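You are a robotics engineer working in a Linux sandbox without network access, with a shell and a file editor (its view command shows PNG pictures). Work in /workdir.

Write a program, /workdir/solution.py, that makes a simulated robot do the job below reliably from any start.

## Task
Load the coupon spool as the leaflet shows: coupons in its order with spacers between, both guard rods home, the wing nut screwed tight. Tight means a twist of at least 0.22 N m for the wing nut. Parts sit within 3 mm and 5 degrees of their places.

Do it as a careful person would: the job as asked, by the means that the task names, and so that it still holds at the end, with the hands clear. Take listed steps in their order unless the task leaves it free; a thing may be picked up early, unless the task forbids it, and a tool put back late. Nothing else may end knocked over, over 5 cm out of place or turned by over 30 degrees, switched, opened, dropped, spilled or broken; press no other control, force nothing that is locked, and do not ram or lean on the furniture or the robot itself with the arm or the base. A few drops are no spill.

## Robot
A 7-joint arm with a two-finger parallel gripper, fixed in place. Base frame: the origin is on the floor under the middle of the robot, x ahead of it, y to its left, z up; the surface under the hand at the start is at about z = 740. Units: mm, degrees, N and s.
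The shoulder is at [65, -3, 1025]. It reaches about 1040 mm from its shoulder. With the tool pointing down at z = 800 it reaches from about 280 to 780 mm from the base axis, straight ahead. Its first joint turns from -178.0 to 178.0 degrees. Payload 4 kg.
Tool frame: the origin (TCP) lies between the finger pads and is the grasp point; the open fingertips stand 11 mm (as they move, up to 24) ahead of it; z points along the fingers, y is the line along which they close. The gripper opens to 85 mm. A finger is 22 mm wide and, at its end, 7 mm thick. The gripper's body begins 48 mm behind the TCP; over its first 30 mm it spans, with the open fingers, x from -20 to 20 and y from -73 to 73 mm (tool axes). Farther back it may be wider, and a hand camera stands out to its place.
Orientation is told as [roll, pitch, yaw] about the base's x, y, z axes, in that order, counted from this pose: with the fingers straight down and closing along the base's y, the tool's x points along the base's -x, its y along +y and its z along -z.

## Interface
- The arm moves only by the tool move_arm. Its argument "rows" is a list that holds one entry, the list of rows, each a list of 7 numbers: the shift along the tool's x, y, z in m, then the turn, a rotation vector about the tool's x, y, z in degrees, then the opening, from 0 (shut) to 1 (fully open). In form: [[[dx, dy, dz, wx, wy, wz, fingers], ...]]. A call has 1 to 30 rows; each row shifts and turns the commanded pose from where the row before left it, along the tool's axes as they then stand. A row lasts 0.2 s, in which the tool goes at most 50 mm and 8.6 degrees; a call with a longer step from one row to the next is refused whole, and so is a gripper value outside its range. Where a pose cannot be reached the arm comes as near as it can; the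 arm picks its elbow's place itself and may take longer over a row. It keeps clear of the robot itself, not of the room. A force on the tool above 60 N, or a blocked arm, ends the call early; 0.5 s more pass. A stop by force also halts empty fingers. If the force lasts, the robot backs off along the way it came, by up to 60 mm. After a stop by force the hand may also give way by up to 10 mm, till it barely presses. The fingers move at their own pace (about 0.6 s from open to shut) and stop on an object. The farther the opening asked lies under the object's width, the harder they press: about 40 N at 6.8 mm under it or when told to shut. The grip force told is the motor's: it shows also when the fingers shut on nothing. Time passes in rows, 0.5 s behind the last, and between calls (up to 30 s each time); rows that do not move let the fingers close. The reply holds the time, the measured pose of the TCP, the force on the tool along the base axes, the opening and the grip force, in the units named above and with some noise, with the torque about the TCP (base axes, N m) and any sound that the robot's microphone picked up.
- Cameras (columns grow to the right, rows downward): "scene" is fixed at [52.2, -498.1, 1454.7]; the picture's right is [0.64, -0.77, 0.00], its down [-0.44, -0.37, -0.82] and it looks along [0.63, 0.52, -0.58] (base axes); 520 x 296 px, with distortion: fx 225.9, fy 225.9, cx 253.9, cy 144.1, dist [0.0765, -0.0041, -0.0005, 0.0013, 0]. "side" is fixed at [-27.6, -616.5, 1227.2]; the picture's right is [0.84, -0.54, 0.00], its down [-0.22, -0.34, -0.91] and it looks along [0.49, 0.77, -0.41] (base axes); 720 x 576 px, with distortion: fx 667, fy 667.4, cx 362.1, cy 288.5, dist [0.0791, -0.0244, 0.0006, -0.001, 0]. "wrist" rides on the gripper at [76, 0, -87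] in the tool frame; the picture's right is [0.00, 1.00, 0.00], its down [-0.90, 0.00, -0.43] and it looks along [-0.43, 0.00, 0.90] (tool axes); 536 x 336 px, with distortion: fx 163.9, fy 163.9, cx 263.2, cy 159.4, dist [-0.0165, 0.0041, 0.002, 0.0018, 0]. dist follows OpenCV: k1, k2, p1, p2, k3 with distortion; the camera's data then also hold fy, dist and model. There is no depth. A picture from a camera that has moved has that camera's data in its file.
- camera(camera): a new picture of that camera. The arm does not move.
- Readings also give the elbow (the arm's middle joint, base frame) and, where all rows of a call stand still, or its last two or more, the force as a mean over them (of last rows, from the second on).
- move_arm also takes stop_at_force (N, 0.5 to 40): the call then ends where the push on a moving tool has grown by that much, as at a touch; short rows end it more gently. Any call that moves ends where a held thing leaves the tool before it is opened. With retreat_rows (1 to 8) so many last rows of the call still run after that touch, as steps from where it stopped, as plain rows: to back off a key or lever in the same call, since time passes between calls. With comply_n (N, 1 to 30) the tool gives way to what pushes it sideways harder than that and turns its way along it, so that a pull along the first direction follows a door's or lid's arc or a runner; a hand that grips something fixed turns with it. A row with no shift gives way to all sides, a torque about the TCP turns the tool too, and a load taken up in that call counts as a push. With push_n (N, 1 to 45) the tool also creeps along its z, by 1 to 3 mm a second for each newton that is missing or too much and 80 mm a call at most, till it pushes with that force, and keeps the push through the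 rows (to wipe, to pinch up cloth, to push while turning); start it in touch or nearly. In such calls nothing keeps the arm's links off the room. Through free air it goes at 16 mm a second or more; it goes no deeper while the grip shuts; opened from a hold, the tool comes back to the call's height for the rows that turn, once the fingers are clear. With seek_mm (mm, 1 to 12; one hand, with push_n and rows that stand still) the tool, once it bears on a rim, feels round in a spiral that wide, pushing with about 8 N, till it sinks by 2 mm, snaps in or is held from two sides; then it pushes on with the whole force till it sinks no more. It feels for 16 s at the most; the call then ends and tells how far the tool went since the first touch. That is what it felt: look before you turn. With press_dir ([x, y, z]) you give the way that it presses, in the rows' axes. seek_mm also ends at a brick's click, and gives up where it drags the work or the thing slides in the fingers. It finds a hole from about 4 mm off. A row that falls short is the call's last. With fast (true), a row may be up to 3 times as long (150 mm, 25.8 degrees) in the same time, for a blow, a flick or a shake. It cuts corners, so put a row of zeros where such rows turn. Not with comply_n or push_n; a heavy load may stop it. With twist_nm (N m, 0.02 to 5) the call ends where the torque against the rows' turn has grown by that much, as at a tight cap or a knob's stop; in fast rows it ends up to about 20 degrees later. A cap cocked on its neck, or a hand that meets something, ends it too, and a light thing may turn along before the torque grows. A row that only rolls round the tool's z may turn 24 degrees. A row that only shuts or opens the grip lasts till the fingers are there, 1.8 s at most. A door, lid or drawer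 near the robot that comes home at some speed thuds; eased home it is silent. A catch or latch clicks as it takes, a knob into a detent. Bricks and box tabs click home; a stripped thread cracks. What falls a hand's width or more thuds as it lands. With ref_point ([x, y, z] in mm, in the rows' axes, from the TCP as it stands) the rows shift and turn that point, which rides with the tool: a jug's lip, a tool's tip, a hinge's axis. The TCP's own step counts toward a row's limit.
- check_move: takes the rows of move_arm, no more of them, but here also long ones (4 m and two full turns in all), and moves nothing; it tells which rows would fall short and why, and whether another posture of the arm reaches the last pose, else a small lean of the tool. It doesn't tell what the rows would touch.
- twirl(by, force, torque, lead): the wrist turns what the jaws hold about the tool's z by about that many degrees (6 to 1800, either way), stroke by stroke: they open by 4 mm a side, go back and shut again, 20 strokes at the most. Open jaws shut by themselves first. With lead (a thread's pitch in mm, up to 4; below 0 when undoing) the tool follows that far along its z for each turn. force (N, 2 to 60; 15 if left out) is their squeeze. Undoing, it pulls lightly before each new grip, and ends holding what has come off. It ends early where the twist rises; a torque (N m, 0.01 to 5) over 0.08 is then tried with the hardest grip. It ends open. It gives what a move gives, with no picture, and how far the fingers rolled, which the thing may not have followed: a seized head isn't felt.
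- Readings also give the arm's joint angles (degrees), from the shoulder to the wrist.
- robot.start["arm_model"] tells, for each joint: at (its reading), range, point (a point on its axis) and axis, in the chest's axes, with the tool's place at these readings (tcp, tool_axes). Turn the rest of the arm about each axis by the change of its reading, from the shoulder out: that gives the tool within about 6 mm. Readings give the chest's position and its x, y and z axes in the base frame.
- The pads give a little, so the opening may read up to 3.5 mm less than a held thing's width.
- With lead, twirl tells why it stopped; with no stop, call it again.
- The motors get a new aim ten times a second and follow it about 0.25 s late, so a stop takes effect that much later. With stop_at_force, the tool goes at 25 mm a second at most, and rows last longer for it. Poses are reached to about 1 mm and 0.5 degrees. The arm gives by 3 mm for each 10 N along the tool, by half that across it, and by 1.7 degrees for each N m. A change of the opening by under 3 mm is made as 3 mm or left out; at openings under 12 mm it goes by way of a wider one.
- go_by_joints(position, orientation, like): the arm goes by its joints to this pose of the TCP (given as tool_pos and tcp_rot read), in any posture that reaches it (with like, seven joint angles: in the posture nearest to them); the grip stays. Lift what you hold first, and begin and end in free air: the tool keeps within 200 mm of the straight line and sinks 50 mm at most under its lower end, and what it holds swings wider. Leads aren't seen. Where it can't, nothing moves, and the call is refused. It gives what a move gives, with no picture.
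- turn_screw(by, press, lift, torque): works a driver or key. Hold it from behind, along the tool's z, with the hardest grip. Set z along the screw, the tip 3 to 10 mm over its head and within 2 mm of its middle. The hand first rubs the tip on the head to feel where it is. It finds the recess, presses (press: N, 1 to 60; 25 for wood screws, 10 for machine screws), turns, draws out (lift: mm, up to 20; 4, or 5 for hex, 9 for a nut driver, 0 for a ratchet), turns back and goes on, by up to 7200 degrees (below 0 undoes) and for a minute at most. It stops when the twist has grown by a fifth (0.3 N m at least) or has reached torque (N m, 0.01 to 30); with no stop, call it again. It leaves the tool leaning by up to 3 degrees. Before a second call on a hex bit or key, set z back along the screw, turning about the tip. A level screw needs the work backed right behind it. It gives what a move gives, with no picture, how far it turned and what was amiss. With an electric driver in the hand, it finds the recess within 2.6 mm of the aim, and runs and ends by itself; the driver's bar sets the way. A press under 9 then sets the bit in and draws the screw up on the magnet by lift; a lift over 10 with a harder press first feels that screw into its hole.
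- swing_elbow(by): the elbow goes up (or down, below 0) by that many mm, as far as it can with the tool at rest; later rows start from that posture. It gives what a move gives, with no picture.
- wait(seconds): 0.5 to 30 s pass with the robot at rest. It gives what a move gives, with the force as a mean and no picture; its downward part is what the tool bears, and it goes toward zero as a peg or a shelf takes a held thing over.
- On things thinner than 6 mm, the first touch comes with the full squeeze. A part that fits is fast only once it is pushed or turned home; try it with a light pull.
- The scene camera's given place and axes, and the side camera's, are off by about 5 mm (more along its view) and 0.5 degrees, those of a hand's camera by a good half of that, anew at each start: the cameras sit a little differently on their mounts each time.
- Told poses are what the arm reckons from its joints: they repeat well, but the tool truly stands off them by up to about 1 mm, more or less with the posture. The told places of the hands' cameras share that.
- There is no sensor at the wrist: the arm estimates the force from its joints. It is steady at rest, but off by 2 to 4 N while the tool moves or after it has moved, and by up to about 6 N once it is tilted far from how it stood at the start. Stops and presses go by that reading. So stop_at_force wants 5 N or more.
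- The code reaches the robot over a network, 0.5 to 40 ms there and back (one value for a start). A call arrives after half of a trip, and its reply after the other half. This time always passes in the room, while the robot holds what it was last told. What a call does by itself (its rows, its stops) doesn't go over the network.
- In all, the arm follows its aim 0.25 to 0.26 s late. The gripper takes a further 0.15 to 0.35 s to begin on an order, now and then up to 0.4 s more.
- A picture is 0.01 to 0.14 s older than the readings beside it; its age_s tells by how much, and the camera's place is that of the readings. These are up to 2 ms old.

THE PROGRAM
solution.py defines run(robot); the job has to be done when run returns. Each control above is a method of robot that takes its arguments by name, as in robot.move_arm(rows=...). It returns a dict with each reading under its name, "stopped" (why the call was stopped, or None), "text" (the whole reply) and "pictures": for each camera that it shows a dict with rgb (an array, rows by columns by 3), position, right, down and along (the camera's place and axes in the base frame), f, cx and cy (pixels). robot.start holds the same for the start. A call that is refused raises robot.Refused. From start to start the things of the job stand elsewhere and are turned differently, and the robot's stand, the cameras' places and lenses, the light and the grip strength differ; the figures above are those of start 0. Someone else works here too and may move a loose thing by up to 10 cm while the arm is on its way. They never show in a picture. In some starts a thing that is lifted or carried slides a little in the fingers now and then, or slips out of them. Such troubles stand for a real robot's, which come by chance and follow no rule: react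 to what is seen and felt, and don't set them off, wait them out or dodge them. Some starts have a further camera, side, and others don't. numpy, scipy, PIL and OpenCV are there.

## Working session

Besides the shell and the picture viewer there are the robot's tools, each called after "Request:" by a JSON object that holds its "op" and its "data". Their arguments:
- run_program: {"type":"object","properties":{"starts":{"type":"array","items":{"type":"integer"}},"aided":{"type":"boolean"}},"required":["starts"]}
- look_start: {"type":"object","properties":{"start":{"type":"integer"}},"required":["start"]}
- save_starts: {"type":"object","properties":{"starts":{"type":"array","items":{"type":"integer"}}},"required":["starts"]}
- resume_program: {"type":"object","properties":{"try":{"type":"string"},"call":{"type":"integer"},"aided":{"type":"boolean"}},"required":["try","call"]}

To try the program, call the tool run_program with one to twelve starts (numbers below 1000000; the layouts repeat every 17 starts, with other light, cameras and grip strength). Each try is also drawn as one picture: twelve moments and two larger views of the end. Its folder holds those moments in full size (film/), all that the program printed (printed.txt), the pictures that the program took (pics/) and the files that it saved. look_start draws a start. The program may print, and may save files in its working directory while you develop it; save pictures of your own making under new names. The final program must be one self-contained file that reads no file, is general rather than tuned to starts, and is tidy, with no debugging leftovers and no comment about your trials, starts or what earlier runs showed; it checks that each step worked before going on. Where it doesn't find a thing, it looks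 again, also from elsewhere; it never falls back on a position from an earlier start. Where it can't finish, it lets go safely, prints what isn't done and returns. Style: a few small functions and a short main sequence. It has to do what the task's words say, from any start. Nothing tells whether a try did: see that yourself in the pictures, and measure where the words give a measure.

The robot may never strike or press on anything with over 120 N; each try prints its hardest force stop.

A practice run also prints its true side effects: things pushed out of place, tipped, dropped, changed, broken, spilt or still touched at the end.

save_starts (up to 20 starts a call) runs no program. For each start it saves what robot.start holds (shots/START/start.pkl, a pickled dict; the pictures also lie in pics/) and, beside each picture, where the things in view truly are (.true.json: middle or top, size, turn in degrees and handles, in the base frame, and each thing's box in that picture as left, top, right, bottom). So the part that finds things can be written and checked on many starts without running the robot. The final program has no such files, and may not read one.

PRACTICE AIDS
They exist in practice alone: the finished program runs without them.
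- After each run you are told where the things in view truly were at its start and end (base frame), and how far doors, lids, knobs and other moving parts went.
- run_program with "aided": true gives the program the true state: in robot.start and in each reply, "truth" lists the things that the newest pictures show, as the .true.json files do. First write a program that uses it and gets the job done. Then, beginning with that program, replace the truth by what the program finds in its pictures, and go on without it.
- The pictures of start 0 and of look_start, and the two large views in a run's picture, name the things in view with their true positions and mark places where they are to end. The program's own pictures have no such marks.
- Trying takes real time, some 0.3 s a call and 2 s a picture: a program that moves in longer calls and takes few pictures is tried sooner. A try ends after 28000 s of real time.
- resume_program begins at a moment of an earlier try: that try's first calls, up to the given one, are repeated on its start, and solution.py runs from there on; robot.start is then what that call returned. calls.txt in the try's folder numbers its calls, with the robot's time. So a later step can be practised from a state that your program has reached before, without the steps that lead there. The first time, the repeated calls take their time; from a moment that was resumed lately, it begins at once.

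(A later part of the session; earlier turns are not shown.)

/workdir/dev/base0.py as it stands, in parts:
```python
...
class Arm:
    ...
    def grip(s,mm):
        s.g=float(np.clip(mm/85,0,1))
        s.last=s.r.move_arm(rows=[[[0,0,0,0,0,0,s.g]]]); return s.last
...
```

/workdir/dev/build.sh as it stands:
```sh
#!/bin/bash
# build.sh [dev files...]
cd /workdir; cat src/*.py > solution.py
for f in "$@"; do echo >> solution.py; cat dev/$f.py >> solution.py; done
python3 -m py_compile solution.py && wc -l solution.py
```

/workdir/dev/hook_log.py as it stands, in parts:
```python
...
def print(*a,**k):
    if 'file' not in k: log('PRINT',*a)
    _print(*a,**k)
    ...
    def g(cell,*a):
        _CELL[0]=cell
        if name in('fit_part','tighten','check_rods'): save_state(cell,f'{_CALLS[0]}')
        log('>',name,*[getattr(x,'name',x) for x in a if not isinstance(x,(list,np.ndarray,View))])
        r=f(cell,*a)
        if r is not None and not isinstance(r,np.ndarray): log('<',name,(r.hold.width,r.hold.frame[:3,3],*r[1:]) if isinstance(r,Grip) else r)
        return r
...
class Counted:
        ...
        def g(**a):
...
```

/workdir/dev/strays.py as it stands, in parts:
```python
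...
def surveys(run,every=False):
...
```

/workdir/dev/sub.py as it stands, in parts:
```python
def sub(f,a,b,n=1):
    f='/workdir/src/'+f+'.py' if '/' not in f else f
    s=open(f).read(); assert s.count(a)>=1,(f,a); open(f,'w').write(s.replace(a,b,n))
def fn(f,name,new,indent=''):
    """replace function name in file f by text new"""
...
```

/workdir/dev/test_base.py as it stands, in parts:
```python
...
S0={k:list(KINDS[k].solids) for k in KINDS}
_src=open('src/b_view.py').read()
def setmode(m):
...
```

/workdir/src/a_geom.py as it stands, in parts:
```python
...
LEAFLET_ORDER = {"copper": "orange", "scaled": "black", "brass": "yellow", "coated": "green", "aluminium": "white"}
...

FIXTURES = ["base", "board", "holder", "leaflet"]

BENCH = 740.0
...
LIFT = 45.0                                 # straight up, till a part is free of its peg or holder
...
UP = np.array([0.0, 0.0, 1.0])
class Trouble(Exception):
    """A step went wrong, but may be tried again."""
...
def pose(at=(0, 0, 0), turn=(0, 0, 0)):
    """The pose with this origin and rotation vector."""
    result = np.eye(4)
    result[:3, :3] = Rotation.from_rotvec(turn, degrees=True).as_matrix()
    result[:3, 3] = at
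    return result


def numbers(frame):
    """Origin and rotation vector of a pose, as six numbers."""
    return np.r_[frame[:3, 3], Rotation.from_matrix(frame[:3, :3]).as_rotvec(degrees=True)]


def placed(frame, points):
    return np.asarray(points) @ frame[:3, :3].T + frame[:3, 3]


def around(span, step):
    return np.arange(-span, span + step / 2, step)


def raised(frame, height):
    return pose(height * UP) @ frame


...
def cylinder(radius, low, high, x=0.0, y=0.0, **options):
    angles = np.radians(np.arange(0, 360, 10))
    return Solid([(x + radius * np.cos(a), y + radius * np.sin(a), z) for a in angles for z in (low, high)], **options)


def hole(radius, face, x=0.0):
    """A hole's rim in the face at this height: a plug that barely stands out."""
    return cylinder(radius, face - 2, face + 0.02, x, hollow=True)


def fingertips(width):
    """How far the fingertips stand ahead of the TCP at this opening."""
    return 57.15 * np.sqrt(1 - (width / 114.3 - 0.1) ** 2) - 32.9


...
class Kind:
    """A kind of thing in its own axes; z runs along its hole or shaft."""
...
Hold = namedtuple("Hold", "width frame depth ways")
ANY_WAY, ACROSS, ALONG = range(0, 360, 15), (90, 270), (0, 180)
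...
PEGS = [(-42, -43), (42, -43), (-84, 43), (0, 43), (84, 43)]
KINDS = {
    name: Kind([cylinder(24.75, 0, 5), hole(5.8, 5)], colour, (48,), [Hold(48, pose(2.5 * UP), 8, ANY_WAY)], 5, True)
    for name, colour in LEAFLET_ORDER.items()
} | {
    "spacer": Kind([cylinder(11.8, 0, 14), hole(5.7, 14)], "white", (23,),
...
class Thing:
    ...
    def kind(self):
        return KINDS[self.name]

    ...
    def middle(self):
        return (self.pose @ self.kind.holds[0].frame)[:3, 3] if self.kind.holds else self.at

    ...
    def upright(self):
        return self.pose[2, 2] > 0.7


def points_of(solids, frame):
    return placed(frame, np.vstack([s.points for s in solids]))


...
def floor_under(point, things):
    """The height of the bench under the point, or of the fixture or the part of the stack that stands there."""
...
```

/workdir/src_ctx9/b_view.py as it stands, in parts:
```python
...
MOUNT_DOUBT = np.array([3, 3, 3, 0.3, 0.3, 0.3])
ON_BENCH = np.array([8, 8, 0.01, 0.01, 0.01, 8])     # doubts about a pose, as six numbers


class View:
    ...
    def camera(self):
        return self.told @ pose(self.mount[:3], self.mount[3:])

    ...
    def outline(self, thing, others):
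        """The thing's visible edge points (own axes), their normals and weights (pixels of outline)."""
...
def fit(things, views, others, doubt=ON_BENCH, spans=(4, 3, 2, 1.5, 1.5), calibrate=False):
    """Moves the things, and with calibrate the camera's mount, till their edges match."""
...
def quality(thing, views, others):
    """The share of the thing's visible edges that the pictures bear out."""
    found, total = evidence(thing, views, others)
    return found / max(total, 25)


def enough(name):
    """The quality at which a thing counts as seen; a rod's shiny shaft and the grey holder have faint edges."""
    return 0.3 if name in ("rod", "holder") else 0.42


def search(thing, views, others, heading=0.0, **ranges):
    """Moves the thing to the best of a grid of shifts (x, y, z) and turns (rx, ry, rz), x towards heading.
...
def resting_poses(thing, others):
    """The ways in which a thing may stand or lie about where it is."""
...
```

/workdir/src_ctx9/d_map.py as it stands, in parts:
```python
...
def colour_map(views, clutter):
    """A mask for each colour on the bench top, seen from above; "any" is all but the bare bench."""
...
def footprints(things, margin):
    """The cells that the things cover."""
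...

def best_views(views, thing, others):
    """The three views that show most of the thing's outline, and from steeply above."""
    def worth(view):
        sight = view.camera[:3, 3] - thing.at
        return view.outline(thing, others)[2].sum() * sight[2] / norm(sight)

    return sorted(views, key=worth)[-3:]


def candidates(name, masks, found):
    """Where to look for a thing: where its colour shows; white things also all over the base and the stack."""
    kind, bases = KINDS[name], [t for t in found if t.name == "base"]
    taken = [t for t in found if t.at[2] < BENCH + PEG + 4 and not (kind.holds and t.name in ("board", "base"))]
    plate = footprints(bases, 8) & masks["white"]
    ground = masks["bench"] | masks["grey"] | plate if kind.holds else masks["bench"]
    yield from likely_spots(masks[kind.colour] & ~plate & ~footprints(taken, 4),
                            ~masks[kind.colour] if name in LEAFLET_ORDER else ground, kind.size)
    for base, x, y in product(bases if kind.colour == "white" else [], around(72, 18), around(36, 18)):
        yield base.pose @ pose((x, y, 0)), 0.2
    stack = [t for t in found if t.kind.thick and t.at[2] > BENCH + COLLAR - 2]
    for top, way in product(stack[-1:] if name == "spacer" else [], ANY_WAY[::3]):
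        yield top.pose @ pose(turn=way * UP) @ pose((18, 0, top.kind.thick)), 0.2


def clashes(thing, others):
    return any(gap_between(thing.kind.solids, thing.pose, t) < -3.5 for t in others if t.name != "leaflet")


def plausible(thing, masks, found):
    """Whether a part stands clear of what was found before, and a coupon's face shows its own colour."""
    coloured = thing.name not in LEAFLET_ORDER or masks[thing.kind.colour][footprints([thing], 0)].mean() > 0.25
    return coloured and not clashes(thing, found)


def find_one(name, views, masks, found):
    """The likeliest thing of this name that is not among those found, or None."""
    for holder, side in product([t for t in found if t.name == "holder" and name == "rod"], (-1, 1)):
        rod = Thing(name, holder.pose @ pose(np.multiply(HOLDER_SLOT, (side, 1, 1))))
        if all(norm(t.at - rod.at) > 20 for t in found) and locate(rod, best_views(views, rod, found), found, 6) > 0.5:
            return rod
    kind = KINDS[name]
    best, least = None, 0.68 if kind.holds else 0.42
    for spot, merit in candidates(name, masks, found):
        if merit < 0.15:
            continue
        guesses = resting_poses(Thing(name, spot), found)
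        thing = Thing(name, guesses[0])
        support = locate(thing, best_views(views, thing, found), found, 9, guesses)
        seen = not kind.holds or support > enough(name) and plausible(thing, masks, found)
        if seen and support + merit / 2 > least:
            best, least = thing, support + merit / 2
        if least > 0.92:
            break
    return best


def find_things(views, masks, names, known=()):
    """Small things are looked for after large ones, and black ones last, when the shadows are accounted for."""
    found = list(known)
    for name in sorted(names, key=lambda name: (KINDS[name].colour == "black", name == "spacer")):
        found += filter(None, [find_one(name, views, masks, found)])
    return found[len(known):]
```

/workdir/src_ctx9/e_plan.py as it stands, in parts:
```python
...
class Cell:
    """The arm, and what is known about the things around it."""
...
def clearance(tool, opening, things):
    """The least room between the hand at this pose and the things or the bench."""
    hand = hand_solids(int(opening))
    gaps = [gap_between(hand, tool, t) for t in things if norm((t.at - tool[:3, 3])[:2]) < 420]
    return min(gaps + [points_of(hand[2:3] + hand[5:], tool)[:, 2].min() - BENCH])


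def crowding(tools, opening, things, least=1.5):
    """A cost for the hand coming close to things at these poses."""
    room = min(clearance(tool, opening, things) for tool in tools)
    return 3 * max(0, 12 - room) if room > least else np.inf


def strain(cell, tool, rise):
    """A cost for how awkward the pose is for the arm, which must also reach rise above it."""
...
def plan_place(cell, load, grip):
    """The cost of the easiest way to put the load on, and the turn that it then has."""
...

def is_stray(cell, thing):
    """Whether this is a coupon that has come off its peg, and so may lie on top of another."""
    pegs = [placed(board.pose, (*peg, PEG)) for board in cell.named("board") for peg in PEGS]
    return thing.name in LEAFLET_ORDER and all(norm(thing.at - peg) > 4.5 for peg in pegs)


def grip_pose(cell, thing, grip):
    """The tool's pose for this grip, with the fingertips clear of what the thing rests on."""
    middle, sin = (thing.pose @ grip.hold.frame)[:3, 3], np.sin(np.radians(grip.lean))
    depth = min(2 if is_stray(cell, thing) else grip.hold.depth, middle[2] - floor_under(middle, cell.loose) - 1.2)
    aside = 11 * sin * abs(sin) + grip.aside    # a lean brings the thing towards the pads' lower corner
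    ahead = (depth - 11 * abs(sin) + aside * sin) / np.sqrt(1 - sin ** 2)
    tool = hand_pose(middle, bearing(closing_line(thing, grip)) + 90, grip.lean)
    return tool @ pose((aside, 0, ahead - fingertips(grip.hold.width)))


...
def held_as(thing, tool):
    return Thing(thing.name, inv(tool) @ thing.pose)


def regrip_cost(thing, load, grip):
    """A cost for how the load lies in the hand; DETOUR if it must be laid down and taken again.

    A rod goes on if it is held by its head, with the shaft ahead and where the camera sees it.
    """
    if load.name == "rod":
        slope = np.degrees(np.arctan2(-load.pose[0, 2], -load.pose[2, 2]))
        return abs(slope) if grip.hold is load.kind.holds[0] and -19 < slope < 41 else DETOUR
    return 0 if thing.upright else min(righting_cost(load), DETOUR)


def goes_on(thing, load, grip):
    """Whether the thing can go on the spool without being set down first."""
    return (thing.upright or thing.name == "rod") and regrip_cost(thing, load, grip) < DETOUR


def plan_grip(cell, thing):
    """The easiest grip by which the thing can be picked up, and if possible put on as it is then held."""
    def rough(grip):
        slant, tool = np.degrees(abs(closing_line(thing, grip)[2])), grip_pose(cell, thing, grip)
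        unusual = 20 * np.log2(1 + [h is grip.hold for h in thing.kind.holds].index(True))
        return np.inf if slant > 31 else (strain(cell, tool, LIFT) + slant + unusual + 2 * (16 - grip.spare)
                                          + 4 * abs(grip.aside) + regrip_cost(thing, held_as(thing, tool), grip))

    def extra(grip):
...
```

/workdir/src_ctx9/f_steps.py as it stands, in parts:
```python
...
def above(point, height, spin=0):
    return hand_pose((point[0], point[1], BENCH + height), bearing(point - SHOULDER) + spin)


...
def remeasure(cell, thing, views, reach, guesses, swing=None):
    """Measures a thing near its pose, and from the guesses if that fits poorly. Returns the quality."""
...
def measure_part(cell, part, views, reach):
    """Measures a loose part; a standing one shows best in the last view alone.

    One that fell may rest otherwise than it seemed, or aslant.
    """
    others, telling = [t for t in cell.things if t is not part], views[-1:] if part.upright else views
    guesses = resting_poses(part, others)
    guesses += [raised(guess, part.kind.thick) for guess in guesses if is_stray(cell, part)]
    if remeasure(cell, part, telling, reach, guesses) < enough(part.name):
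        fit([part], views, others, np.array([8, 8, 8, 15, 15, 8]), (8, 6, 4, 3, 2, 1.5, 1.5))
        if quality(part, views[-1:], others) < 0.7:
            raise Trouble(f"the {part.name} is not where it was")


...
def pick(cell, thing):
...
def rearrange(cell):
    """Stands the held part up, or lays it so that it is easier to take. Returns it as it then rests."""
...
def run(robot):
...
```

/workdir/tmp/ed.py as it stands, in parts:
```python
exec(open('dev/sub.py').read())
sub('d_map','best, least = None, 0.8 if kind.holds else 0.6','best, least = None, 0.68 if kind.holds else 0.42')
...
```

```bash
cd /workdir; cat dev/sub.py; python3 - <<'E'
exec(open('dev/sub.py').read())
A,B,D,P,F=('src/a_geom.py','src/b_view.py','src/d_map.py','src/e_plan.py','src/f_steps.py')
sub(A,'''
FIXTURES = ["base", "board", "holder", "leaflet"]''','''FLAT_PARTS = [*LEAFLET_ORDER, "bar"]
FIXTURES = ["base", "board", "holder", "leaflet"]''')
sub(A,'''    name: Kind([cylinder(24.75, 0, 5), hole(5.8, 5)], colour, (48,), [Hold(48, pose(2.5 * UP), 8, ANY_WAY)], 5, True)
''','''    name: Kind([cylinder(24.75, 0, 5), hole(5.8, 5)], colour, (48,),
               [Hold(48, pose(2.5 * UP), depth, ANY_WAY) for depth in (8, 4.5, 1.5)], 5, True)
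''')
sub(B,'''ON_BENCH = np.array([8, 8, 0.01, 0.01, 0.01, 8])     # doubts about a pose, as six numbers
''','''ON_BENCH = np.array([8, 8, 0.01, 0.01, 0.01, 8])     # doubts about a pose, as six numbers
ANYHOW = np.array([8, 8, 8, 15, 15, 8])
''')
s=open(B).read()+'''

def locate_perched(thing, views, others):
    """A flat part may lean on something or lie on another. If it does, moves it there and returns the quality."""
    trials = [Thing(thing.name, guess) for guess in resting_poses(thing, others)]
    for tilt, way in product((9, 20, 38), ANY_WAY[::2]):
        leaning = thing.pose @ pose(turn=placed(pose(turn=way * UP), (tilt, 0, 0)))
        foot = min(points_of(thing.kind.solids, leaning), key=lambda point: point[2])
        trials.append(Thing(thing.name, raised(leaning, floor_under(foot, others) - foot[2])))
    best = max(trials, key=lambda t: search(t, views, others, x=around(9, 3), y=around(9, 3), z=(0, 2.5, 5)))
    fit([best], views, others, ANYHOW, (3, 2, 2, 1.5, 1.5, 1.5))
    support, alike = quality(best, views, others), best.level and abs((best.middle - thing.middle)[2]) < 2.8
    if alike or support < quality(thing, views, others) + 0.06:
        return 0
    thing.pose = best.pose
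    return support


def is_perched(thing, others):
    return thing.name in FLAT_PARTS and all(norm(numbers(inv(rest) @ thing.pose)) > 1
                                            for rest in resting_poses(thing, others))
'''
open(B,'w').write(s)
sub(A,'''        return self.pose[2, 2] > 0.7
''','''        return self.pose[2, 2] > 0.7

    @property
    def level(self):
        return self.pose[2, 2] > 0.985
''')
fn(D,'best_views','''def best_views(views, thing, others, count=3):
    """The views that show most of the thing's outline, and from steeply above."""
    def worth(view):
        sight = view.camera[:3, 3] - thing.at
        return view.outline(thing, others)[2].sum() * sight[2] / norm(sight)

    return sorted(views, key=worth)[-count:]
''')
sub(D,'''"""Where to look for a thing: where its colour shows; white things also all over the base and the stack."""''',
 '''"""Where to look for a thing: where its colour shows; white ones also where they would not stand out."""''')
sub(D,'''    for base, x, y in product(bases if''','''    for board, peg in product([t for t in found if t.name == "board" and name == "aluminium"], PEGS):
        yield board.pose @ pose((*peg, 0)), 0.2
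    for base, x, y in product(bases if''')
fn(D,'plausible','''def plausible(thing, masks, found):
    """Whether a part stands clear of what was found before; a coupon must show its own colour, and be off the post."""
    if thing.name in LEAFLET_ORDER:
        own = masks[thing.kind.colour] | masks["grey"] & (thing.name == "aluminium" and not thing.level)
        if own[footprints([thing], 0)].mean() < 0.25 or norm((thing.at - found[0].at)[:2]) < 6:
            return False
    return not clashes(thing, found)
''')
sub(D,'''        seen = not kind.holds or''','''        if name in FLAT_PARTS:
            support = locate_perched(thing, best_views(views, thing, found, 5), found) or support
        seen = not kind.holds or''')
s=open(P).read(); a=s.index('def is_stray'); b=s.index('def grip_pose'); open(P,'w').write(s[:a]+s[b:])
sub(P,'''    depth = min(2 if is_stray(cell, thing) else grip.hold.depth, middle[2] - floor_under(middle, cell.loose) - 1.2)
''','''    on_another = thing.name in LEAFLET_ORDER and thing.level and is_perched(thing, cell.loose)
    depth = min(1.8 if on_another else grip.hold.depth, middle[2] - floor_under(middle, cell.loose) - 1.2)
''')
sub(P,'''        unusual = 20 * np.log2(1 + [h is grip.hold for h in thing.kind.holds].index(True))
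        return np.inf if slant > 31 else (strain(cell, tool, LIFT) + slant + unusual + 2 * (16 - grip.spare)
                                          + 4 * abs(grip.aside) + regrip_cost(thing, held_as(thing, tool), grip))
''','''        load, rank = held_as(thing, tool), [hold is grip.hold for hold in thing.kind.holds].index(True)
        bite = fingertips(grip.hold.width) - load.middle[2]
        if slant > 31 or thing.name in LEAFLET_ORDER and (slant > 10 or bite < -0.5):
            return np.inf
        return (strain(cell, tool, LIFT) + slant + 20 * np.log2(1 + rank) + 2 * (16 - grip.spare)
                + 4 * abs(grip.aside) + regrip_cost(thing, load, grip))
''')
sub(F,'''    guesses = resting_poses(part, others)
    guesses += [raised(guess, part.kind.thick) for guess in guesses if is_stray(cell, part)]
    if remeasure(cell, part, telling, reach, guesses) < enough(part.name):
        fit([part], views, others, np.array([8, 8, 8, 15, 15, 8]), (8, 6, 4, 3, 2, 1.5, 1.5))
''','''    guesses = [] if part.name in FLAT_PARTS else resting_poses(part, others)
    if remeasure(cell, part, telling, reach, guesses) < enough(part.name):
        fit([part], views, others, ANYHOW, (8, 6, 4, 3, 2, 1.5, 1.5))
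''')
fn(F,'fetch','''def uncover(cell, part):
    """Moves aside what lies on or hangs over the part, or what may hide it if it was not found."""
    def covers(thing):
        if not part:
            return is_perched(thing, cell.loose)
        return thing.middle[2] > part.middle[2] + 1 and (footprints([thing], 0) & footprints([part], 0)).sum() > 2

    for thing in sorted([t for t in cell.loose if t.kind.holds and covers(t)], key=lambda t: -t.middle[2]):
        pick(cell, thing)
        rearrange(cell)


def fetch(cell, name):
    """Picks up the part of this name that is nearest to the spool, so that it can go on."""
    part = min([t for t in cell.loose if t.name == name], key=lambda t: norm(t.at - cell.base.at), default=None)
    uncover(cell, part)
    if not part:
        raise Trouble(f"the {name} was not found")
    for _ in range(4):
        pick(cell, part)
        if goes_on(part, cell.held, cell.grip) and plan_place(cell, cell.held, cell.grip)[0] < np.inf:
            return
        part = rearrange(cell)
    raise Trouble(f"the {name} cannot be brought upright")
''')
E
sed -n 15,26p src/a_geom.py; awk 'length>120{print FILENAME": "FNR}' src/*.py
cat > dev/test_stray.py <<'E'
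# finds and plans grips for the coupons in the surveys of these runs
exec(open('dev/strays.py').read())
def one(run):
    out=[]
    for c,V,known,truth,clutter in surveys(run,True):
        t0=time.time(); masks=colour_map(V[:9],clutter if c else None)
        bar=[] if any(t.name=='bar' for t in known) else ['bar']
        F=find_things(V,masks,[n for n in LEAFLET_ORDER if n in truth]+bar,known); r=f'{run[-3:]} {c} {time.time()-t0:.0f}s'
        class R: start=dict(tool_pos=[300,300,1000],tcp_rot=[0,0,0],width=85)
        cell=Cell(R); cell.loose=[t for t in known if t.name in FIXTURES]+F
        cell.fitted={t:inv(cell.base.pose)@t.pose for t in known if t.name not in FIXTURES}
        if bar and not any(t.name=='bar' and not is_perched(t,known) for t in F): r+=' BAR?'
        for n,t in truth.items():
            th=[x for x in F if x.name==n]; odd=abs(t['centre'][2]-764)>1 or 3<t['tilt']<177
            if not th: r+=f"\n    {n} z{t['centre'][2]:.0f} t{t['tilt']} MISSING"; continue
            th=th[0]; e=th.middle-t['centre']-(0,0,.4)
            if odd or norm(e)>2.5 or is_perched(th,known):
                try: g=plan_grip(cell,th); g=(g.hold.depth,*g[1:],'bite %.1f'%(fingertips(48)-held_as(th,grip_pose(cell,th,g)).middle[2]))
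                except Trouble: g='NO GRIP'
                r+=f"\n    {n} z{t['centre'][2]:.0f} t{t['tilt']} e{e.round(1)} t{np.degrees(np.arccos(min(1,th.pose[2,2]))):.0f} {'P' if is_perched(th,known) else ''} {g} {'' if odd else 'FALSE'}"
        out.append(r)
    return out
with Pool(2) as p:
    for r in p.imap(one,sys.argv[1:]): print('\n'.join(r),flush=True)
E
python3 dev/test_stray.py runs/047_* runs/046_start178 > tmp/stray.txt 2>&1; cat tmp/stray.txt
```

```text
def sub(f,a,b,n=1):
    f='/workdir/src/'+f+'.py' if '/' not in f else f
    s=open(f).read(); assert s.count(a)>=1,(f,a); open(f,'w').write(s.replace(a,b,n))
def fn(f,name,new,indent=''):
    """replace function name in file f by text new"""
    import re
    f='/workdir/src/'+f+'.py'; s=open(f).read()
    m=re.search(rf'^{indent}def {name}\(.*?(?=\n+(?:{indent}\S|\S|\Z)(?<!\n {{{len(indent)+1}}}))',s,re.S|re.M)
    lines=s[m.start():].split('\n'); k=1
    while k<len(lines) and (not lines[k].strip() or lines[k].startswith(indent+' ')): k+=1
    while not lines[k-1].strip(): k-=1
    open(f,'w').write(s[:m.start()]+new.strip('\n')+'\n'+'\n'.join(lines[k:]))
from numpy.linalg import inv, norm
from scipy.spatial import ConvexHull
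from scipy.spatial.transform import Rotation

# The coupons with their colours, from the bottom up as the leaflet shows them.
LEAFLET_ORDER = {"copper": "orange", "scaled": "black", "brass": "yellow", "coated": "green", "aluminium": "white"}
STEPS = [name for coupon in LEAFLET_ORDER for name in (coupon, "spacer")] + ["bar", "rod", "rod", "nut"]
FLAT_PARTS = [*LEAFLET_ORDER, "bar"]
FIXTURES = ["base", "board", "holder", "leaflet"]

BENCH = 740.0
PLATE, COLLAR, POST = 16.0, 30.5, 155.0     # heights on the spool base
180 0 2s
180 41 6s
    copper z752 t0 e[-0.3  1.4  0.1] t0  (8, 0, 0, 16, 0, 'bite 1.3') 
    aluminium z767 t37 MISSING
180 82 7s
    copper z752 t0 e[-0.3  1.1  0.1] t0  (8, 0, 0, 16, 0, 'bite 1.3') 
    aluminium z767 t39 MISSING
180 204 7s
    brass z742 t0 e[-0.4  0.4  0.1] t0  (8, 315, 0, 16, 0, 'bite 1.3') 
    aluminium z767 t39 MISSING
180 314 8s
    aluminium z767 t39 MISSING
180 566 0s
181 0 2s
181 40 2s
    copper z769 t0 e[-0.5  1.9 -4.9] t0  (8, 0, 0, 16, 0, 'bite 8.0') 
    brass z764 t0 MISSING
181 160 2s
    brass z773 t0 MISSING
182 0 2s
182 40 2s
    copper z752 t0 MISSING
    coated z757 t180 e[ 0.7 -2.   7.1] t0  (8, 45, 0, 16, 0, 'bite 2.0') 
182 90 6s
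    copper z752 t0 e[ 0.4 -0.   0.1] t0  (8, 315, 0, 16, 0, 'bite 1.3') 
    coated z748 t168 e[ 0.  -0.3 -5.9] t0  (8, 30, 16, 16, 0, 'bite -1.6') 
    aluminium z767 t39 MISSING
182 277 7s
    aluminium z767 t39 MISSING
183 0 2s
183 42 3s
    copper z752 t0 e[-0.2  0.2  0.1] t0  (8, 225, 0, 16, 0, 'bite 1.3') 
    brass z767 t39 e[-1.2  0.3 -2.9] t0  (8, 300, 0, 16, 0, 'bite 2.0') 
183 126 3s
    scaled z742 t0 e[-0.1 -0.7  0.1] t0  (8, 210, 0, 16, 0, 'bite 1.3') 
    brass z767 t39 e[-1.5  2.2 -2.9] t0  (8, 300, 0, 16, 0, 'bite 2.0') 
    coated z767 t38 e[-0.1  0.5 -2.9] t0  (8, 285, 0, 16, 0, 'bite 2.0') 
183 203 3s
    brass z767 t39 e[-1.4  2.2 -2.9] t0  (8, 300, 0, 16, 0, 'bite 2.0') 
    coated z767 t38 e[ 0.1  0.5 -2.9] t0  (8, 285, 0, 16, 0, 'bite 2.0') 
184 0 3s
184 40 3s
    copper z742 t0 MISSING
    coated z751 t173 MISSING
184 222 3s
    copper z742 t0 e[-0.2  1.   0.1] t0  (8, 30, 0, 16, 0, 'bite 1.3') 
    coated z747 t180 e[-0.8  2.5 -4.9] t0  (8, 45, 0, 16, 0, 'bite 1.3') 
185 0 2s
185 78 7s
    scaled z742 t0 e[ 0.9 -0.7  0.1] t0  (8, 15, 0, 16, 0, 'bite 1.3') 
    aluminium z751 t8 MISSING
185 120 2s
    scaled z742 t0 e[ 0.5 -0.6  0.1] t0  (8, 0, 0, 16, 0, 'bite 1.3') 
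    aluminium z747 t0 e[-2.7  2.9 -4.9] t0  (8, 330, 8, 16, 0, 'bite -0.2') 
185 163 2s
    scaled z742 t0 e[ 0.4 -0.8  0.1] t0  (8, 0, 0, 16, 0, 'bite 1.3') 
    aluminium z747 t0 e[-3.1  2.2 -4.9] t0  (8, 345, 0, 16, 0, 'bite 1.3') 
185 207 2s
    scaled z742 t0 e[-0.  -0.6  0.1] t0  (8, 15, 0, 16, 0, 'bite 1.3') 
    aluminium z747 t0 e[-2.9  2.6 -4.9] t0  (8, 345, 0, 16, 0, 'bite 1.3') 
185 252 2s
    scaled z742 t0 e[ 0.1 -0.   0.1] t0  (8, 0, 0, 16, 0, 'bite 1.3') 
    aluminium z747 t11 e[-2.   2.5 -4.9] t0  (8, 345, 0, 16, 0, 'bite 1.3') 
185 296 2s
    scaled z742 t0 e[ 0.6 -0.9  0.1] t0  (8, 0, 0, 16, 0, 'bite 1.3') 
    aluminium z747 t10 e[-2.4  2.2 -4.9] t0  (8, 330, 0, 16, 0, 'bite 1.3') 
186 0 2s
186 40 3s
    copper z750 t17 MISSING
186 182 3s
    copper z749 t16 e[0.3 0.2 3.1] t0 P (8, 300, 0, 16, 0, 'bite 2.0') 
186 223 3s
    copper z749 t15 MISSING
186 297 3s
    copper z749 t14 MISSING
187 0 2s
187 39 7s
    copper z752 t0 e[ 0.5 -0.6  0.1] t0  (8, 15, 0, 16, 0, 'bite 1.3') 
    aluminium z772 t56 e[  220.9 -1121.7   -29.9] t0  (8, 30, 56, 16, 0, 'bite -2.8') 
187 81 7s
    copper z752 t0 e[ 0.6 -0.3  0.1] t0  (8, 15, 0, 16, 0, 'bite 1.3') 
    aluminium z767 t39 MISSING
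187 162 7s
    copper z752 t0 e[ 0.6 -0.7  0.1] t0  (8, 300, 0, 16, 0, 'bite 1.3') 
    scaled z764 t0 e[ 0.6 -2.4  0.1] t0  (8, 300, 0, 16, 0, 'bite 8.0') FALSE
    aluminium z768 t40 e[ 1.2 -2.9 -3.9] t0  (8, 345, 0, 16, 0, 'bite 2.0') 
187 322 2s
    coated z752 t0 e[ 0.4 -0.6  0.1] t0  (8, 195, 24, 16, 0, 'bite -2.7') 
    aluminium z764 t30 e[ 1.5 -3.1  0.1] t0  (8, 345, 0, 16, 0, 'bite 2.0') 
187 366 2s
    coated z752 t0 e[ 0.6 -0.2  0.1] t0  (8, 45, 24, 16, 0, 'bite -2.7') 
    aluminium z764 t28 e[-0.  -1.2  0.1] t0  (8, 345, 0, 16, 0, 'bite 2.0') 
187 409 2s
    coated z752 t0 e[ 0.6 -0.9  0.1] t0  (8, 180, 24, 16, 0, 'bite -2.7') 
    aluminium z764 t30 e[ 0.6 -2.4  0.1] t0  (8, 345, 0, 16, 0, 'bite 2.0') 
187 450 2s
    coated z752 t0 e[ 0.6 -0.7  0.1] t0  (8, 195, 24, 16, 0, 'bite -2.7') 
    aluminium z764 t29 e[ 0.5 -0.8  0.1] t0  (8, 345, 0, 16, 0, 'bite 2.0') 
187 492 2s
    coated z752 t0 e[ 0.2 -0.8  0.1] t0  (8, 45, 24, 16, 0, 'bite -2.7') 
    aluminium z764 t29 e[ 0.9 -3.   0.1] t0  (8, 0, 0, 16, 0, 'bite 2.0') 
187 533 2s
    coated z752 t0 e[ 0.2 -0.7  0.1] t0  (8, 30, 0, 16, 0, 'bite 1.3') 
    aluminium z764 t30 e[ 0.4 -2.2  0.1] t0  (8, 345, 0, 16, 0, 'bite 2.0') 
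187 640 7s
    aluminium z764 t30 e[ 1.4 -3.3  0.1] t0  (8, 345, 0, 16, 0, 'bite 2.0') 
188 0 2s
188 79 3s
    scaled z752 t0 e[ 0.4 -0.5  0.1] t0  (8, 15, 0, 16, 0, 'bite 1.3') 
    aluminium z759 t16 e[ 1.3 -2.6  5.1] t0  (8, 270, 0, 16, 0, 'bite 2.0') 
188 250 8s
    brass z746 t7 e[-0.8 -0.  -3.9] t0  (8, 330, 0, 16, 0, 'bite 1.3') 
    aluminium z751 t20 MISSING
188 360 8s
    aluminium z751 t20 MISSING
189 0 2s
189 40 2s
    copper z751 t21 e[-0.8  0.1  1.1] t0 P (8, 315, 0, 16, 0, 'bite 2.0') 
189 158 3s
    copper z750 t17 MISSING
178 0 2s
178 115 2s
    brass z752 t0 MISSING
    coated z757 t180 e[0.5 0.2 7.1] t0  (8, 300, 0, 16, 0, 'bite 2.0') 
178 186 2s
    coated z811 t180 MISSINGTraceback (most recent call last):
  File "<stdin>", line 44, in <module>
  File "<string>", line 7, in fn
FileNotFoundError: [Errno 2] No such file or directory: '/workdir/src/src/d_map.py.py'
```

```bash
cd /workdir; python3 - <<'E'
exec(open('dev/sub.py').read())
A,B,D,P,F=('a_geom','b_view','d_map','e_plan','f_steps')
fn(D,'best_views','''def best_views(views, thing, others, count=3):
    """The views that show most of the thing's outline, and from steeply above."""
    def worth(view):
        sight = view.camera[:3, 3] - thing.at
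        return view.outline(thing, others)[2].sum() * sight[2] / norm(sight)

    return sorted(views, key=worth)[-count:]
''')
sub(D,'''"""Where to look for a thing: where its colour shows; white things also all over the base and the stack."""''',
 '''"""Where to look for a thing: where its colour shows; white ones also where they would not stand out."""''')
sub(D,'''    for base, x, y in product(bases if''','''    for board, peg in product([t for t in found if t.name == "board" and name == "aluminium"], PEGS):
        yield board.pose @ pose((*peg, 0)), 0.2
    for base, x, y in product(bases if''')
fn(D,'plausible','''def plausible(thing, masks, found):
    """Whether a part stands clear of what was found before; a coupon must show its own colour, and be off the post."""
    if thing.name in LEAFLET_ORDER:
        own = masks[thing.kind.colour] | masks["grey"] & (thing.name == "aluminium" and not thing.level)
        if own[footprints([thing], 0)].mean() < 0.25 or norm((thing.at - found[0].at)[:2]) < 6:
            return False
    return not clashes(thing, found)
''')
sub(D,'''        seen = not kind.holds or''','''        if name in FLAT_PARTS:
            support = locate_perched(thing, best_views(views, thing, found, 5), found) or support
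        seen = not kind.holds or''')
s=open('src/e_plan.py').read(); a=s.index('def is_stray'); b=s.index('def grip_pose'); open('src/e_plan.py','w').write(s[:a]+s[b:])
sub(P,'''    depth = min(2 if is_stray(cell, thing) else grip.hold.depth, middle[2] - floor_under(middle, cell.loose) - 1.2)
''','''    on_another = thing.name in LEAFLET_ORDER and thing.level and is_perched(thing, cell.loose)
    depth = min(1.8 if on_another else grip.hold.depth, middle[2] - floor_under(middle, cell.loose) - 1.2)
''')
sub(P,'''        unusual = 20 * np.log2(1 + [h is grip.hold for h in thing.kind.holds].index(True))
        return np.inf if slant > 31 else (strain(cell, tool, LIFT) + slant + unusual + 2 * (16 - grip.spare)
                                          + 4 * abs(grip.aside) + regrip_cost(thing, held_as(thing, tool), grip))
''','''        load, rank = held_as(thing, tool), [hold is grip.hold for hold in thing.kind.holds].index(True)
        bite = fingertips(grip.hold.width) - load.middle[2]
        if slant > 31 or thing.name in LEAFLET_ORDER and (slant > 10 or bite < -0.5):
            return np.inf
        return (strain(cell, tool, LIFT) + slant + 20 * np.log2(1 + rank) + 2 * (16 - grip.spare)
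                + 4 * abs(grip.aside) + regrip_cost(thing, load, grip))
''')
sub(F,'''    guesses = resting_poses(part, others)
    guesses += [raised(guess, part.kind.thick) for guess in guesses if is_stray(cell, part)]
    if remeasure(cell, part, telling, reach, guesses) < enough(part.name):
        fit([part], views, others, np.array([8, 8, 8, 15, 15, 8]), (8, 6, 4, 3, 2, 1.5, 1.5))
''','''    guesses = [] if part.name in FLAT_PARTS else resting_poses(part, others)
    if remeasure(cell, part, telling, reach, guesses) < enough(part.name):
        fit([part], views, others, ANYHOW, (8, 6, 4, 3, 2, 1.5, 1.5))
''')
fn(F,'fetch','''def uncover(cell, part):
    """Moves aside what lies on or hangs over the part, or what may hide it if it was not found."""
    def covers(thing):
        if not part:
            return is_perched(thing, cell.loose)
        return thing.middle[2] > part.middle[2] + 1 and (footprints([thing], 0) & footprints([part], 0)).sum() > 2

    for thing in sorted([t for t in cell.loose if t.kind.holds and covers(t)], key=lambda t: -t.middle[2]):
        pick(cell, thing)
        rearrange(cell)


def fetch(cell, name):
    """Picks up the part of this name that is nearest to the spool, so that it can go on."""
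    part = min([t for t in cell.loose if t.name == name], key=lambda t: norm(t.at - cell.base.at), default=None)
    uncover(cell, part)
    if not part:
        raise Trouble(f"the {name} was not found")
    for _ in range(4):
        pick(cell, part)
        if goes_on(part, cell.held, cell.grip) and plan_place(cell, cell.held, cell.grip)[0] < np.inf:
            return
        part = rearrange(cell)
    raise Trouble(f"the {name} cannot be brought upright")
''')
E
awk 'length>120{print FILENAME": "FNR}' src/*.py; python3 dev/test_stray.py runs/047_* runs/046_start178 > tmp/stray.txt 2>&1; cat tmp/stray.txt
```

```text
Still running in the background as job /tmp/bash_jobs.1000/5a674ebd4d78 (pid 18385).
```

```bash
cd /workdir; cat /tmp/bash_jobs.1000/5a674ebd4d78/stdout | cut -c1-110
```

```text
180 0 10s
180 41 18s
    copper z752 t0 e[-0.3  1.4  0.1] t0  (8, 345, -8, 16, 0, 'bite -0.2') 
    aluminium z767 t37 e[-0.2  1.1 -0. ] t38 P (8, 240, -16, 16, 0, 'bite 5.4') 
180 82 19s
    copper z752 t0 e[-0.3  1.1  0.1] t0  (8, 345, -8, 16, 0, 'bite -0.2') 
    aluminium z767 t39 e[-0.1  0.7  0.5] t38 P (8, 240, -16, 16, 0, 'bite 5.4') 
180 204 17s
    brass z742 t0 e[-0.4  0.4  0.1] t0  (8, 315, 0, 16, 0, 'bite 1.3') 
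    aluminium z767 t39 e[-0.2  1.2  0.1] t38 P (8, 240, -16, 16, 0, 'bite 5.4') 
180 314 15s
    aluminium z767 t39 e[-0.1  1.2  0.1] t38 P (8, 240, -16, 16, 0, 'bite 5.4') 
180 566 0s
181 0 10s
181 40 11s
    copper z769 t0 e[0.1 0.6 1.2] t6 P (8, 15, 0, 16, 0, 'bite 1.8') 
    brass z764 t0 MISSING
181 160 11s
    brass z773 t0 MISSING
182 0 10s
182 40 10s
    copper z752 t0 MISSING
    coated z757 t180 e[-0.1 -0.8  1.1] t6 P (8, 270, 0, 16, 0, 'bite 1.8') 
182 90 65s
    copper z752 t0 e[ 0.4 -0.   0.1] t0  (8, 315, 0, 16, 0, 'bite 1.3') 
    coated z748 t168 e[ 0.2  0.1 -2.1] t12 P (8, 30, 16, 16, 0, 'bite 2.4') 
    aluminium z767 t39 MISSING
182 277 75s
    aluminium z767 t39 e[ 0.2  1.3 -2.5] t40 P (8, 0, 0, 16, 0, 'bite 8.0') 
183 0 10s
183 42 10s
    copper z752 t0 e[-0.2  0.2  0.1] t0  (8, 225, 0, 16, 0, 'bite 1.3') 
    brass z767 t39 e[-1.3  0.3  0.5] t39 P (8, 15, 24, 16, 0, 'bite 4.7') 
183 126 9s
    scaled z742 t0 e[-0.1 -0.7  0.1] t0  (8, 210, 0, 16, 0, 'bite 1.3') 
    brass z767 t39 e[-1.   0.3  0.8] t39 P (8, 15, 24, 16, 0, 'bite 4.7') 
    coated z767 t38 e[-0.5  0.1 -0.3] t39 P (8, 195, -16, 16, 0, 'bite 5.4') 
183 203 8s
    brass z767 t39 e[-0.9  0.6  0.7] t39 P (8, 15, 24, 16, 0, 'bite 4.7') 
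    coated z767 t38 e[-0.6  0.2 -0.5] t40 P (8, 195, -16, 16, 0, 'bite 5.4') 
184 0 11s
184 40 15s
    copper z742 t0 MISSING
    coated z751 t173 e[-0.5  0.5 -0.8] t8 P (8, 60, 8, 16, 0, 'bite 0.3') 
184 222 17s
    copper z742 t0 e[-0.2  1.   0.1] t0  NO GRIP 
    coated z747 t180 e[-0.7  0.6  0.2] t3 P (8, 45, 0, 16, 0, 'bite 1.8') 
185 0 11s
185 78 12s
    scaled z742 t0 e[ 0.8 -0.7  0.1] t0  (8, 45, 0, 16, 0, 'bite 1.3') 
    aluminium z751 t8 e[-0.1  0.2  0.4] t15 P (1.5, 30, 0, 16, 0, 'bite 1.5') 
185 120 10s
    scaled z742 t0 e[ 0.5 -0.6  0.1] t0  NO GRIP 
    aluminium z747 t0 e[0.1 0.4 0.6] t6 P (8, 0, 8, 16, 0, 'bite 0.3') 
185 163 11s
    scaled z742 t0 e[ 0.4 -0.8  0.1] t0  NO GRIP 
    aluminium z747 t0 e[-0.  -0.2  0.4] t5 P (8, 0, 0, 16, 0, 'bite 1.8') 
185 207 11s
    scaled z742 t0 e[ 0.  -0.6  0.1] t0  NO GRIP 
    aluminium z747 t0 e[-0.1  0.4  0.4] t5 P (8, 45, 0, 16, 0, 'bite 1.8') 
185 252 11s
    scaled z742 t0 e[0.  0.  0.1] t0  NO GRIP 
    aluminium z747 t11 e[0.4 0.7 0.3] t14 P (8, 345, 0, 16, 0, 'bite 6.5') 
185 296 11s
    scaled z742 t0 e[ 0.6 -0.9  0.1] t0  NO GRIP 
    aluminium z747 t10 e[0.1 0.4 0. ] t10 P (8, 345, 0, 16, 0, 'bite 6.2') 
186 0 12s
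186 40 12s
    copper z750 t17 e[ 0.3  0.3 -0.1] t15 P (4.5, 45, 16, 16, 0, 'bite 1.8') 
186 182 13s
    copper z749 t16 e[-0.2  0.6  0.1] t14 P (8, 45, 16, 16, 0, 'bite 5.4') 
186 223 12s
    copper z749 t15 e[0.3 0.3 0.2] t12 P (1.5, 45, 8, 16, 0, 'bite -0.0') 
186 297 13s
    copper z749 t14 e[-0.   0.8 -0.5] t11 P (8, 45, 8, 16, 0, 'bite 6.3') 
187 0 13s
187 39 88s
    copper z752 t0 e[ 0.5 -0.6  0.1] t0  (8, 15, 0, 16, 0, 'bite 1.3') 
    aluminium z772 t56 e[ -16.3 -322.2  -27.3] t13 P NO GRIP 
187 81 23s
    copper z752 t0 e[ 0.6 -0.3  0.1] t0  (8, 300, 0, 16, 0, 'bite 1.3') 
    aluminium z767 t39 e[ 0.4 -0.3 -0.8] t40 P (8, 15, 24, 16, 0, 'bite 4.7') 
187 162 15s
    copper z752 t0 e[ 0.6 -0.7  0.1] t0  (8, 300, 0, 16, 0, 'bite 1.3') 
    scaled z764 t0 e[ 0.6 -2.4  0.1] t0  (8, 300, 0, 16, 0, 'bite 8.0') FALSE
    aluminium z768 t40 e[ 0.3  0.  -1.7] t42 P (8, 15, 16, 16, 0, 'bite 5.4') 
187 322 9s
    coated z752 t0 e[ 0.4 -0.6  0.1] t0  (8, 345, 0, 7, 0, 'bite 1.3') 
    aluminium z764 t30 e[ 1.  -0.3 -1.1] t31 P (8, 0, 16, 16, 0, 'bite 5.4') 
187 366 8s
    coated z752 t0 e[ 0.6 -0.2  0.1] t0  (8, 315, 0, 16, -5, 'bite 1.3') 
    aluminium z764 t28 e[-0.1 -0.3 -1.4] t30 P (8, 0, 16, 16, 0, 'bite 5.4') 
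187 409 8s
    coated z752 t0 e[ 0.6 -0.9  0.1] t0  (8, 345, 0, 7, 0, 'bite 1.3') 
    aluminium z764 t30 e[ 0.2  0.  -1.4] t29 P (8, 0, 16, 16, 0, 'bite 5.4') 
187 450 8s
    coated z752 t0 e[ 0.6 -0.7  0.1] t0  (8, 60, 24, 16, 5, 'bite -0.4') 
    aluminium z764 t29 e[ 0.4  0.2 -1.6] t28 P (8, 0, 16, 16, 0, 'bite 5.4') 
187 492 8s
    coated z752 t0 e[ 0.2 -0.8  0.1] t0  (8, 30, 0, 7, 0, 'bite 1.3') 
    aluminium z764 t29 e[ 0.3 -0.3 -1.5] t30 P (8, 0, 16, 16, 0, 'bite 5.4') 
187 533 8s
    coated z752 t0 e[ 0.2 -0.7  0.1] t0  (8, 30, 0, 16, 0, 'bite 1.3') 
    aluminium z764 t30 e[-0.  -0.  -1.1] t31 P (8, 0, 16, 16, 0, 'bite 5.4') 
187 640 6s
    aluminium z764 t30 e[ 0.5 -0.3 -0.7] t30 P (8, 15, 16, 16, 0, 'bite 5.4') 
188 0 11s
188 79 11s
    scaled z752 t0 e[ 0.4 -0.5  0.1] t0  (8, 15, 0, 16, 0, 'bite 1.3') 
    aluminium z759 t16 e[-0.4 -0.9 -0.9] t18 P (8, 75, 16, 16, 0, 'bite 4.6') 
188 250 11s
    brass z746 t7 e[-0.8 -0.  -3.9] t0  (8, 15, 0, 16, 0, 'bite 1.3') 
    aluminium z751 t20 e[-0.5 -0.3 -1.2] t20 P (8, 15, 16, 16, 0, 'bite 5.4') 
188 360 7s
    aluminium z751 t20 e[-0.4 -0.2 -1.3] t20 P (8, 15, 16, 16, 0, 'bite 5.4') 
189 0 12s
189 40 12s
    copper z751 t21 e[-0.6 -0.1 -0.3] t18 P (8, 270, 16, 16, 0, 'bite 5.4') 
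189 158 20s
    copper z750 t17 e[-0.6 -0.8 -0.7] t15 P (8, 255, 16, 16, 0, 'bite 5.4') 
178 0 12s
178 115 16s
    brass z752 t0 MISSING
    coated z757 t180 e[-1.3  1.1  0.6] t8 P (8, 300, 0, 16, 0, 'bite 1.8') 
178 186 6s
    coated z811 t180 MISSING
```

```bash
cd /workdir; python3 - <<'E'
exec(open('dev/sub.py').read())
A,B,D,P,F=('a_geom','b_view','d_map','e_plan','f_steps')
sub(D,'yield board.pose @ pose((*peg, 0)), 0.2','yield board.pose @ pose((*peg, 0)), 0.3')
sub(D,'if name in FLAT_PARTS:\n','if name in FLAT_PARTS and merit > 0.25 and support < 0.88:\n')
sub(P,'''        bite = fingertips(grip.hold.width) - load.middle[2]
        if slant > 31 or thing.name in LEAFLET_ORDER and (slant > 10 or bite < -0.5):
            return np.inf
        return (strain(cell, tool, LIFT) + slant + 20 * np.log2(1 + rank) + 2 * (16 - grip.spare)
                + 4 * abs(grip.aside) + regrip_cost(thing, load, grip))
''','''        return (hold_cost(load, grip, slant) + 20 * np.log2(1 + rank) + strain(cell, tool, LIFT)
                + regrip_cost(thing, load, grip))
''')
sub(P,'''def regrip_cost(''','''def hold_cost(load, grip, slant):
    """A cost for an unsure grip. Of a coupon's thin rim the pads must get enough, and squarely."""
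    coupon = load.name in LEAFLET_ORDER
    lack = max(0, 1.2 + load.middle[2] - fingertips(grip.hold.width)) * coupon
    if slant > (10 if coupon else 31) or lack > 1.7:
        return np.inf
    return slant + 15 * lack + 2 * (16 - grip.spare) + 4 * abs(grip.aside)


def regrip_cost(''')
E
grep -n "def rough" -A6 src/e_plan.py | tail -8; awk 'length>120{print FILENAME": "FNR}' src/*.py; time python3 dev/test_stray.py runs/047_start187 runs/047_start180 | cut -c1-110 | head -24; dev/build.sh hook_log hook_drop2
```

```text
195:    def rough(grip):
196-        slant, tool = np.degrees(abs(closing_line(thing, grip)[2])), grip_pose(cell, thing, grip)
197-        load, rank = held_as(thing, tool), [hold is grip.hold for hold in thing.kind.holds].index(True)
198-        return (hold_cost(load, grip, slant) + 20 * np.log2(1 + rank) + strain(cell, tool, LIFT)
199-                + regrip_cost(thing, load, grip))
200-
201-    def extra(grip):
187 0 12s
187 39 24s
    copper z752 t0 e[ 0.5 -0.6  0.1] t0  (8, 300, 0, 16, 0, 'bite 1.3') 
    aluminium z772 t56 e[ 0.8 -0.8 -0.5] t55 P (8, 315, 0, 16, 0, 'bite 8.0') 
187 81 18s
    copper z752 t0 e[ 0.6 -0.3  0.1] t0  (8, 300, 0, 16, 0, 'bite 1.3') 
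    aluminium z767 t39 e[ 0.4 -0.3 -0.8] t40 P (8, 15, 24, 16, 0, 'bite 4.7') 
187 162 12s
    copper z752 t0 e[ 0.6 -0.7  0.1] t0  (8, 300, 0, 16, 0, 'bite 1.3') 
    scaled z764 t0 e[ 0.6 -2.4  0.1] t0  (8, 300, 0, 16, 0, 'bite 8.0') FALSE
    aluminium z768 t40 e[ 0.3  0.  -1.7] t42 P (8, 15, 16, 16, 0, 'bite 5.4') 
187 322 6s
    coated z752 t0 e[ 0.4 -0.6  0.1] t0  (8, 345, 0, 7, 0, 'bite 1.3') 
    aluminium z764 t30 e[ 1.  -0.3 -1.1] t31 P (8, 0, 16, 16, 0, 'bite 5.4') 
187 366 5s
    coated z752 t0 e[ 0.6 -0.2  0.1] t0  (8, 315, 0, 16, -5, 'bite 1.3') 
    aluminium z764 t28 e[-0.1 -0.3 -1.4] t30 P (8, 0, 16, 16, 0, 'bite 5.4') 
187 409 6s
    coated z752 t0 e[ 0.6 -0.9  0.1] t0  (8, 345, 0, 7, 0, 'bite 1.3') 
    aluminium z764 t30 e[ 0.2  0.  -1.4] t29 P (8, 0, 16, 16, 0, 'bite 5.4') 
187 450 6s
    coated z752 t0 e[ 0.6 -0.7  0.1] t0  (8, 60, 24, 16, 5, 'bite -0.4') 
    aluminium z764 t29 e[ 0.4  0.2 -1.6] t28 P (8, 0, 16, 16, 0, 'bite 5.4') 
187 492 6s
1624 solution.py
real	7m22.499s
user	8m53.833s
sys	0m0.366s
```

```bash
cd /workdir; python3 - <<'E'
exec(open('dev/sub.py').read())
fn('e_plan','crowding','''def crowding(tools, opening, things, least=1.5):
    """A cost for the hand coming close to things at these poses."""
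    room = np.inf
    for tool in tools:
        room = min(room, clearance(tool, opening, things))
        if room <= least:
            return np.inf
    return 3 * max(0, 12 - room)
''')
E
dev/build.sh hook_log hook_drop2
```

```text
1628 solution.py
```

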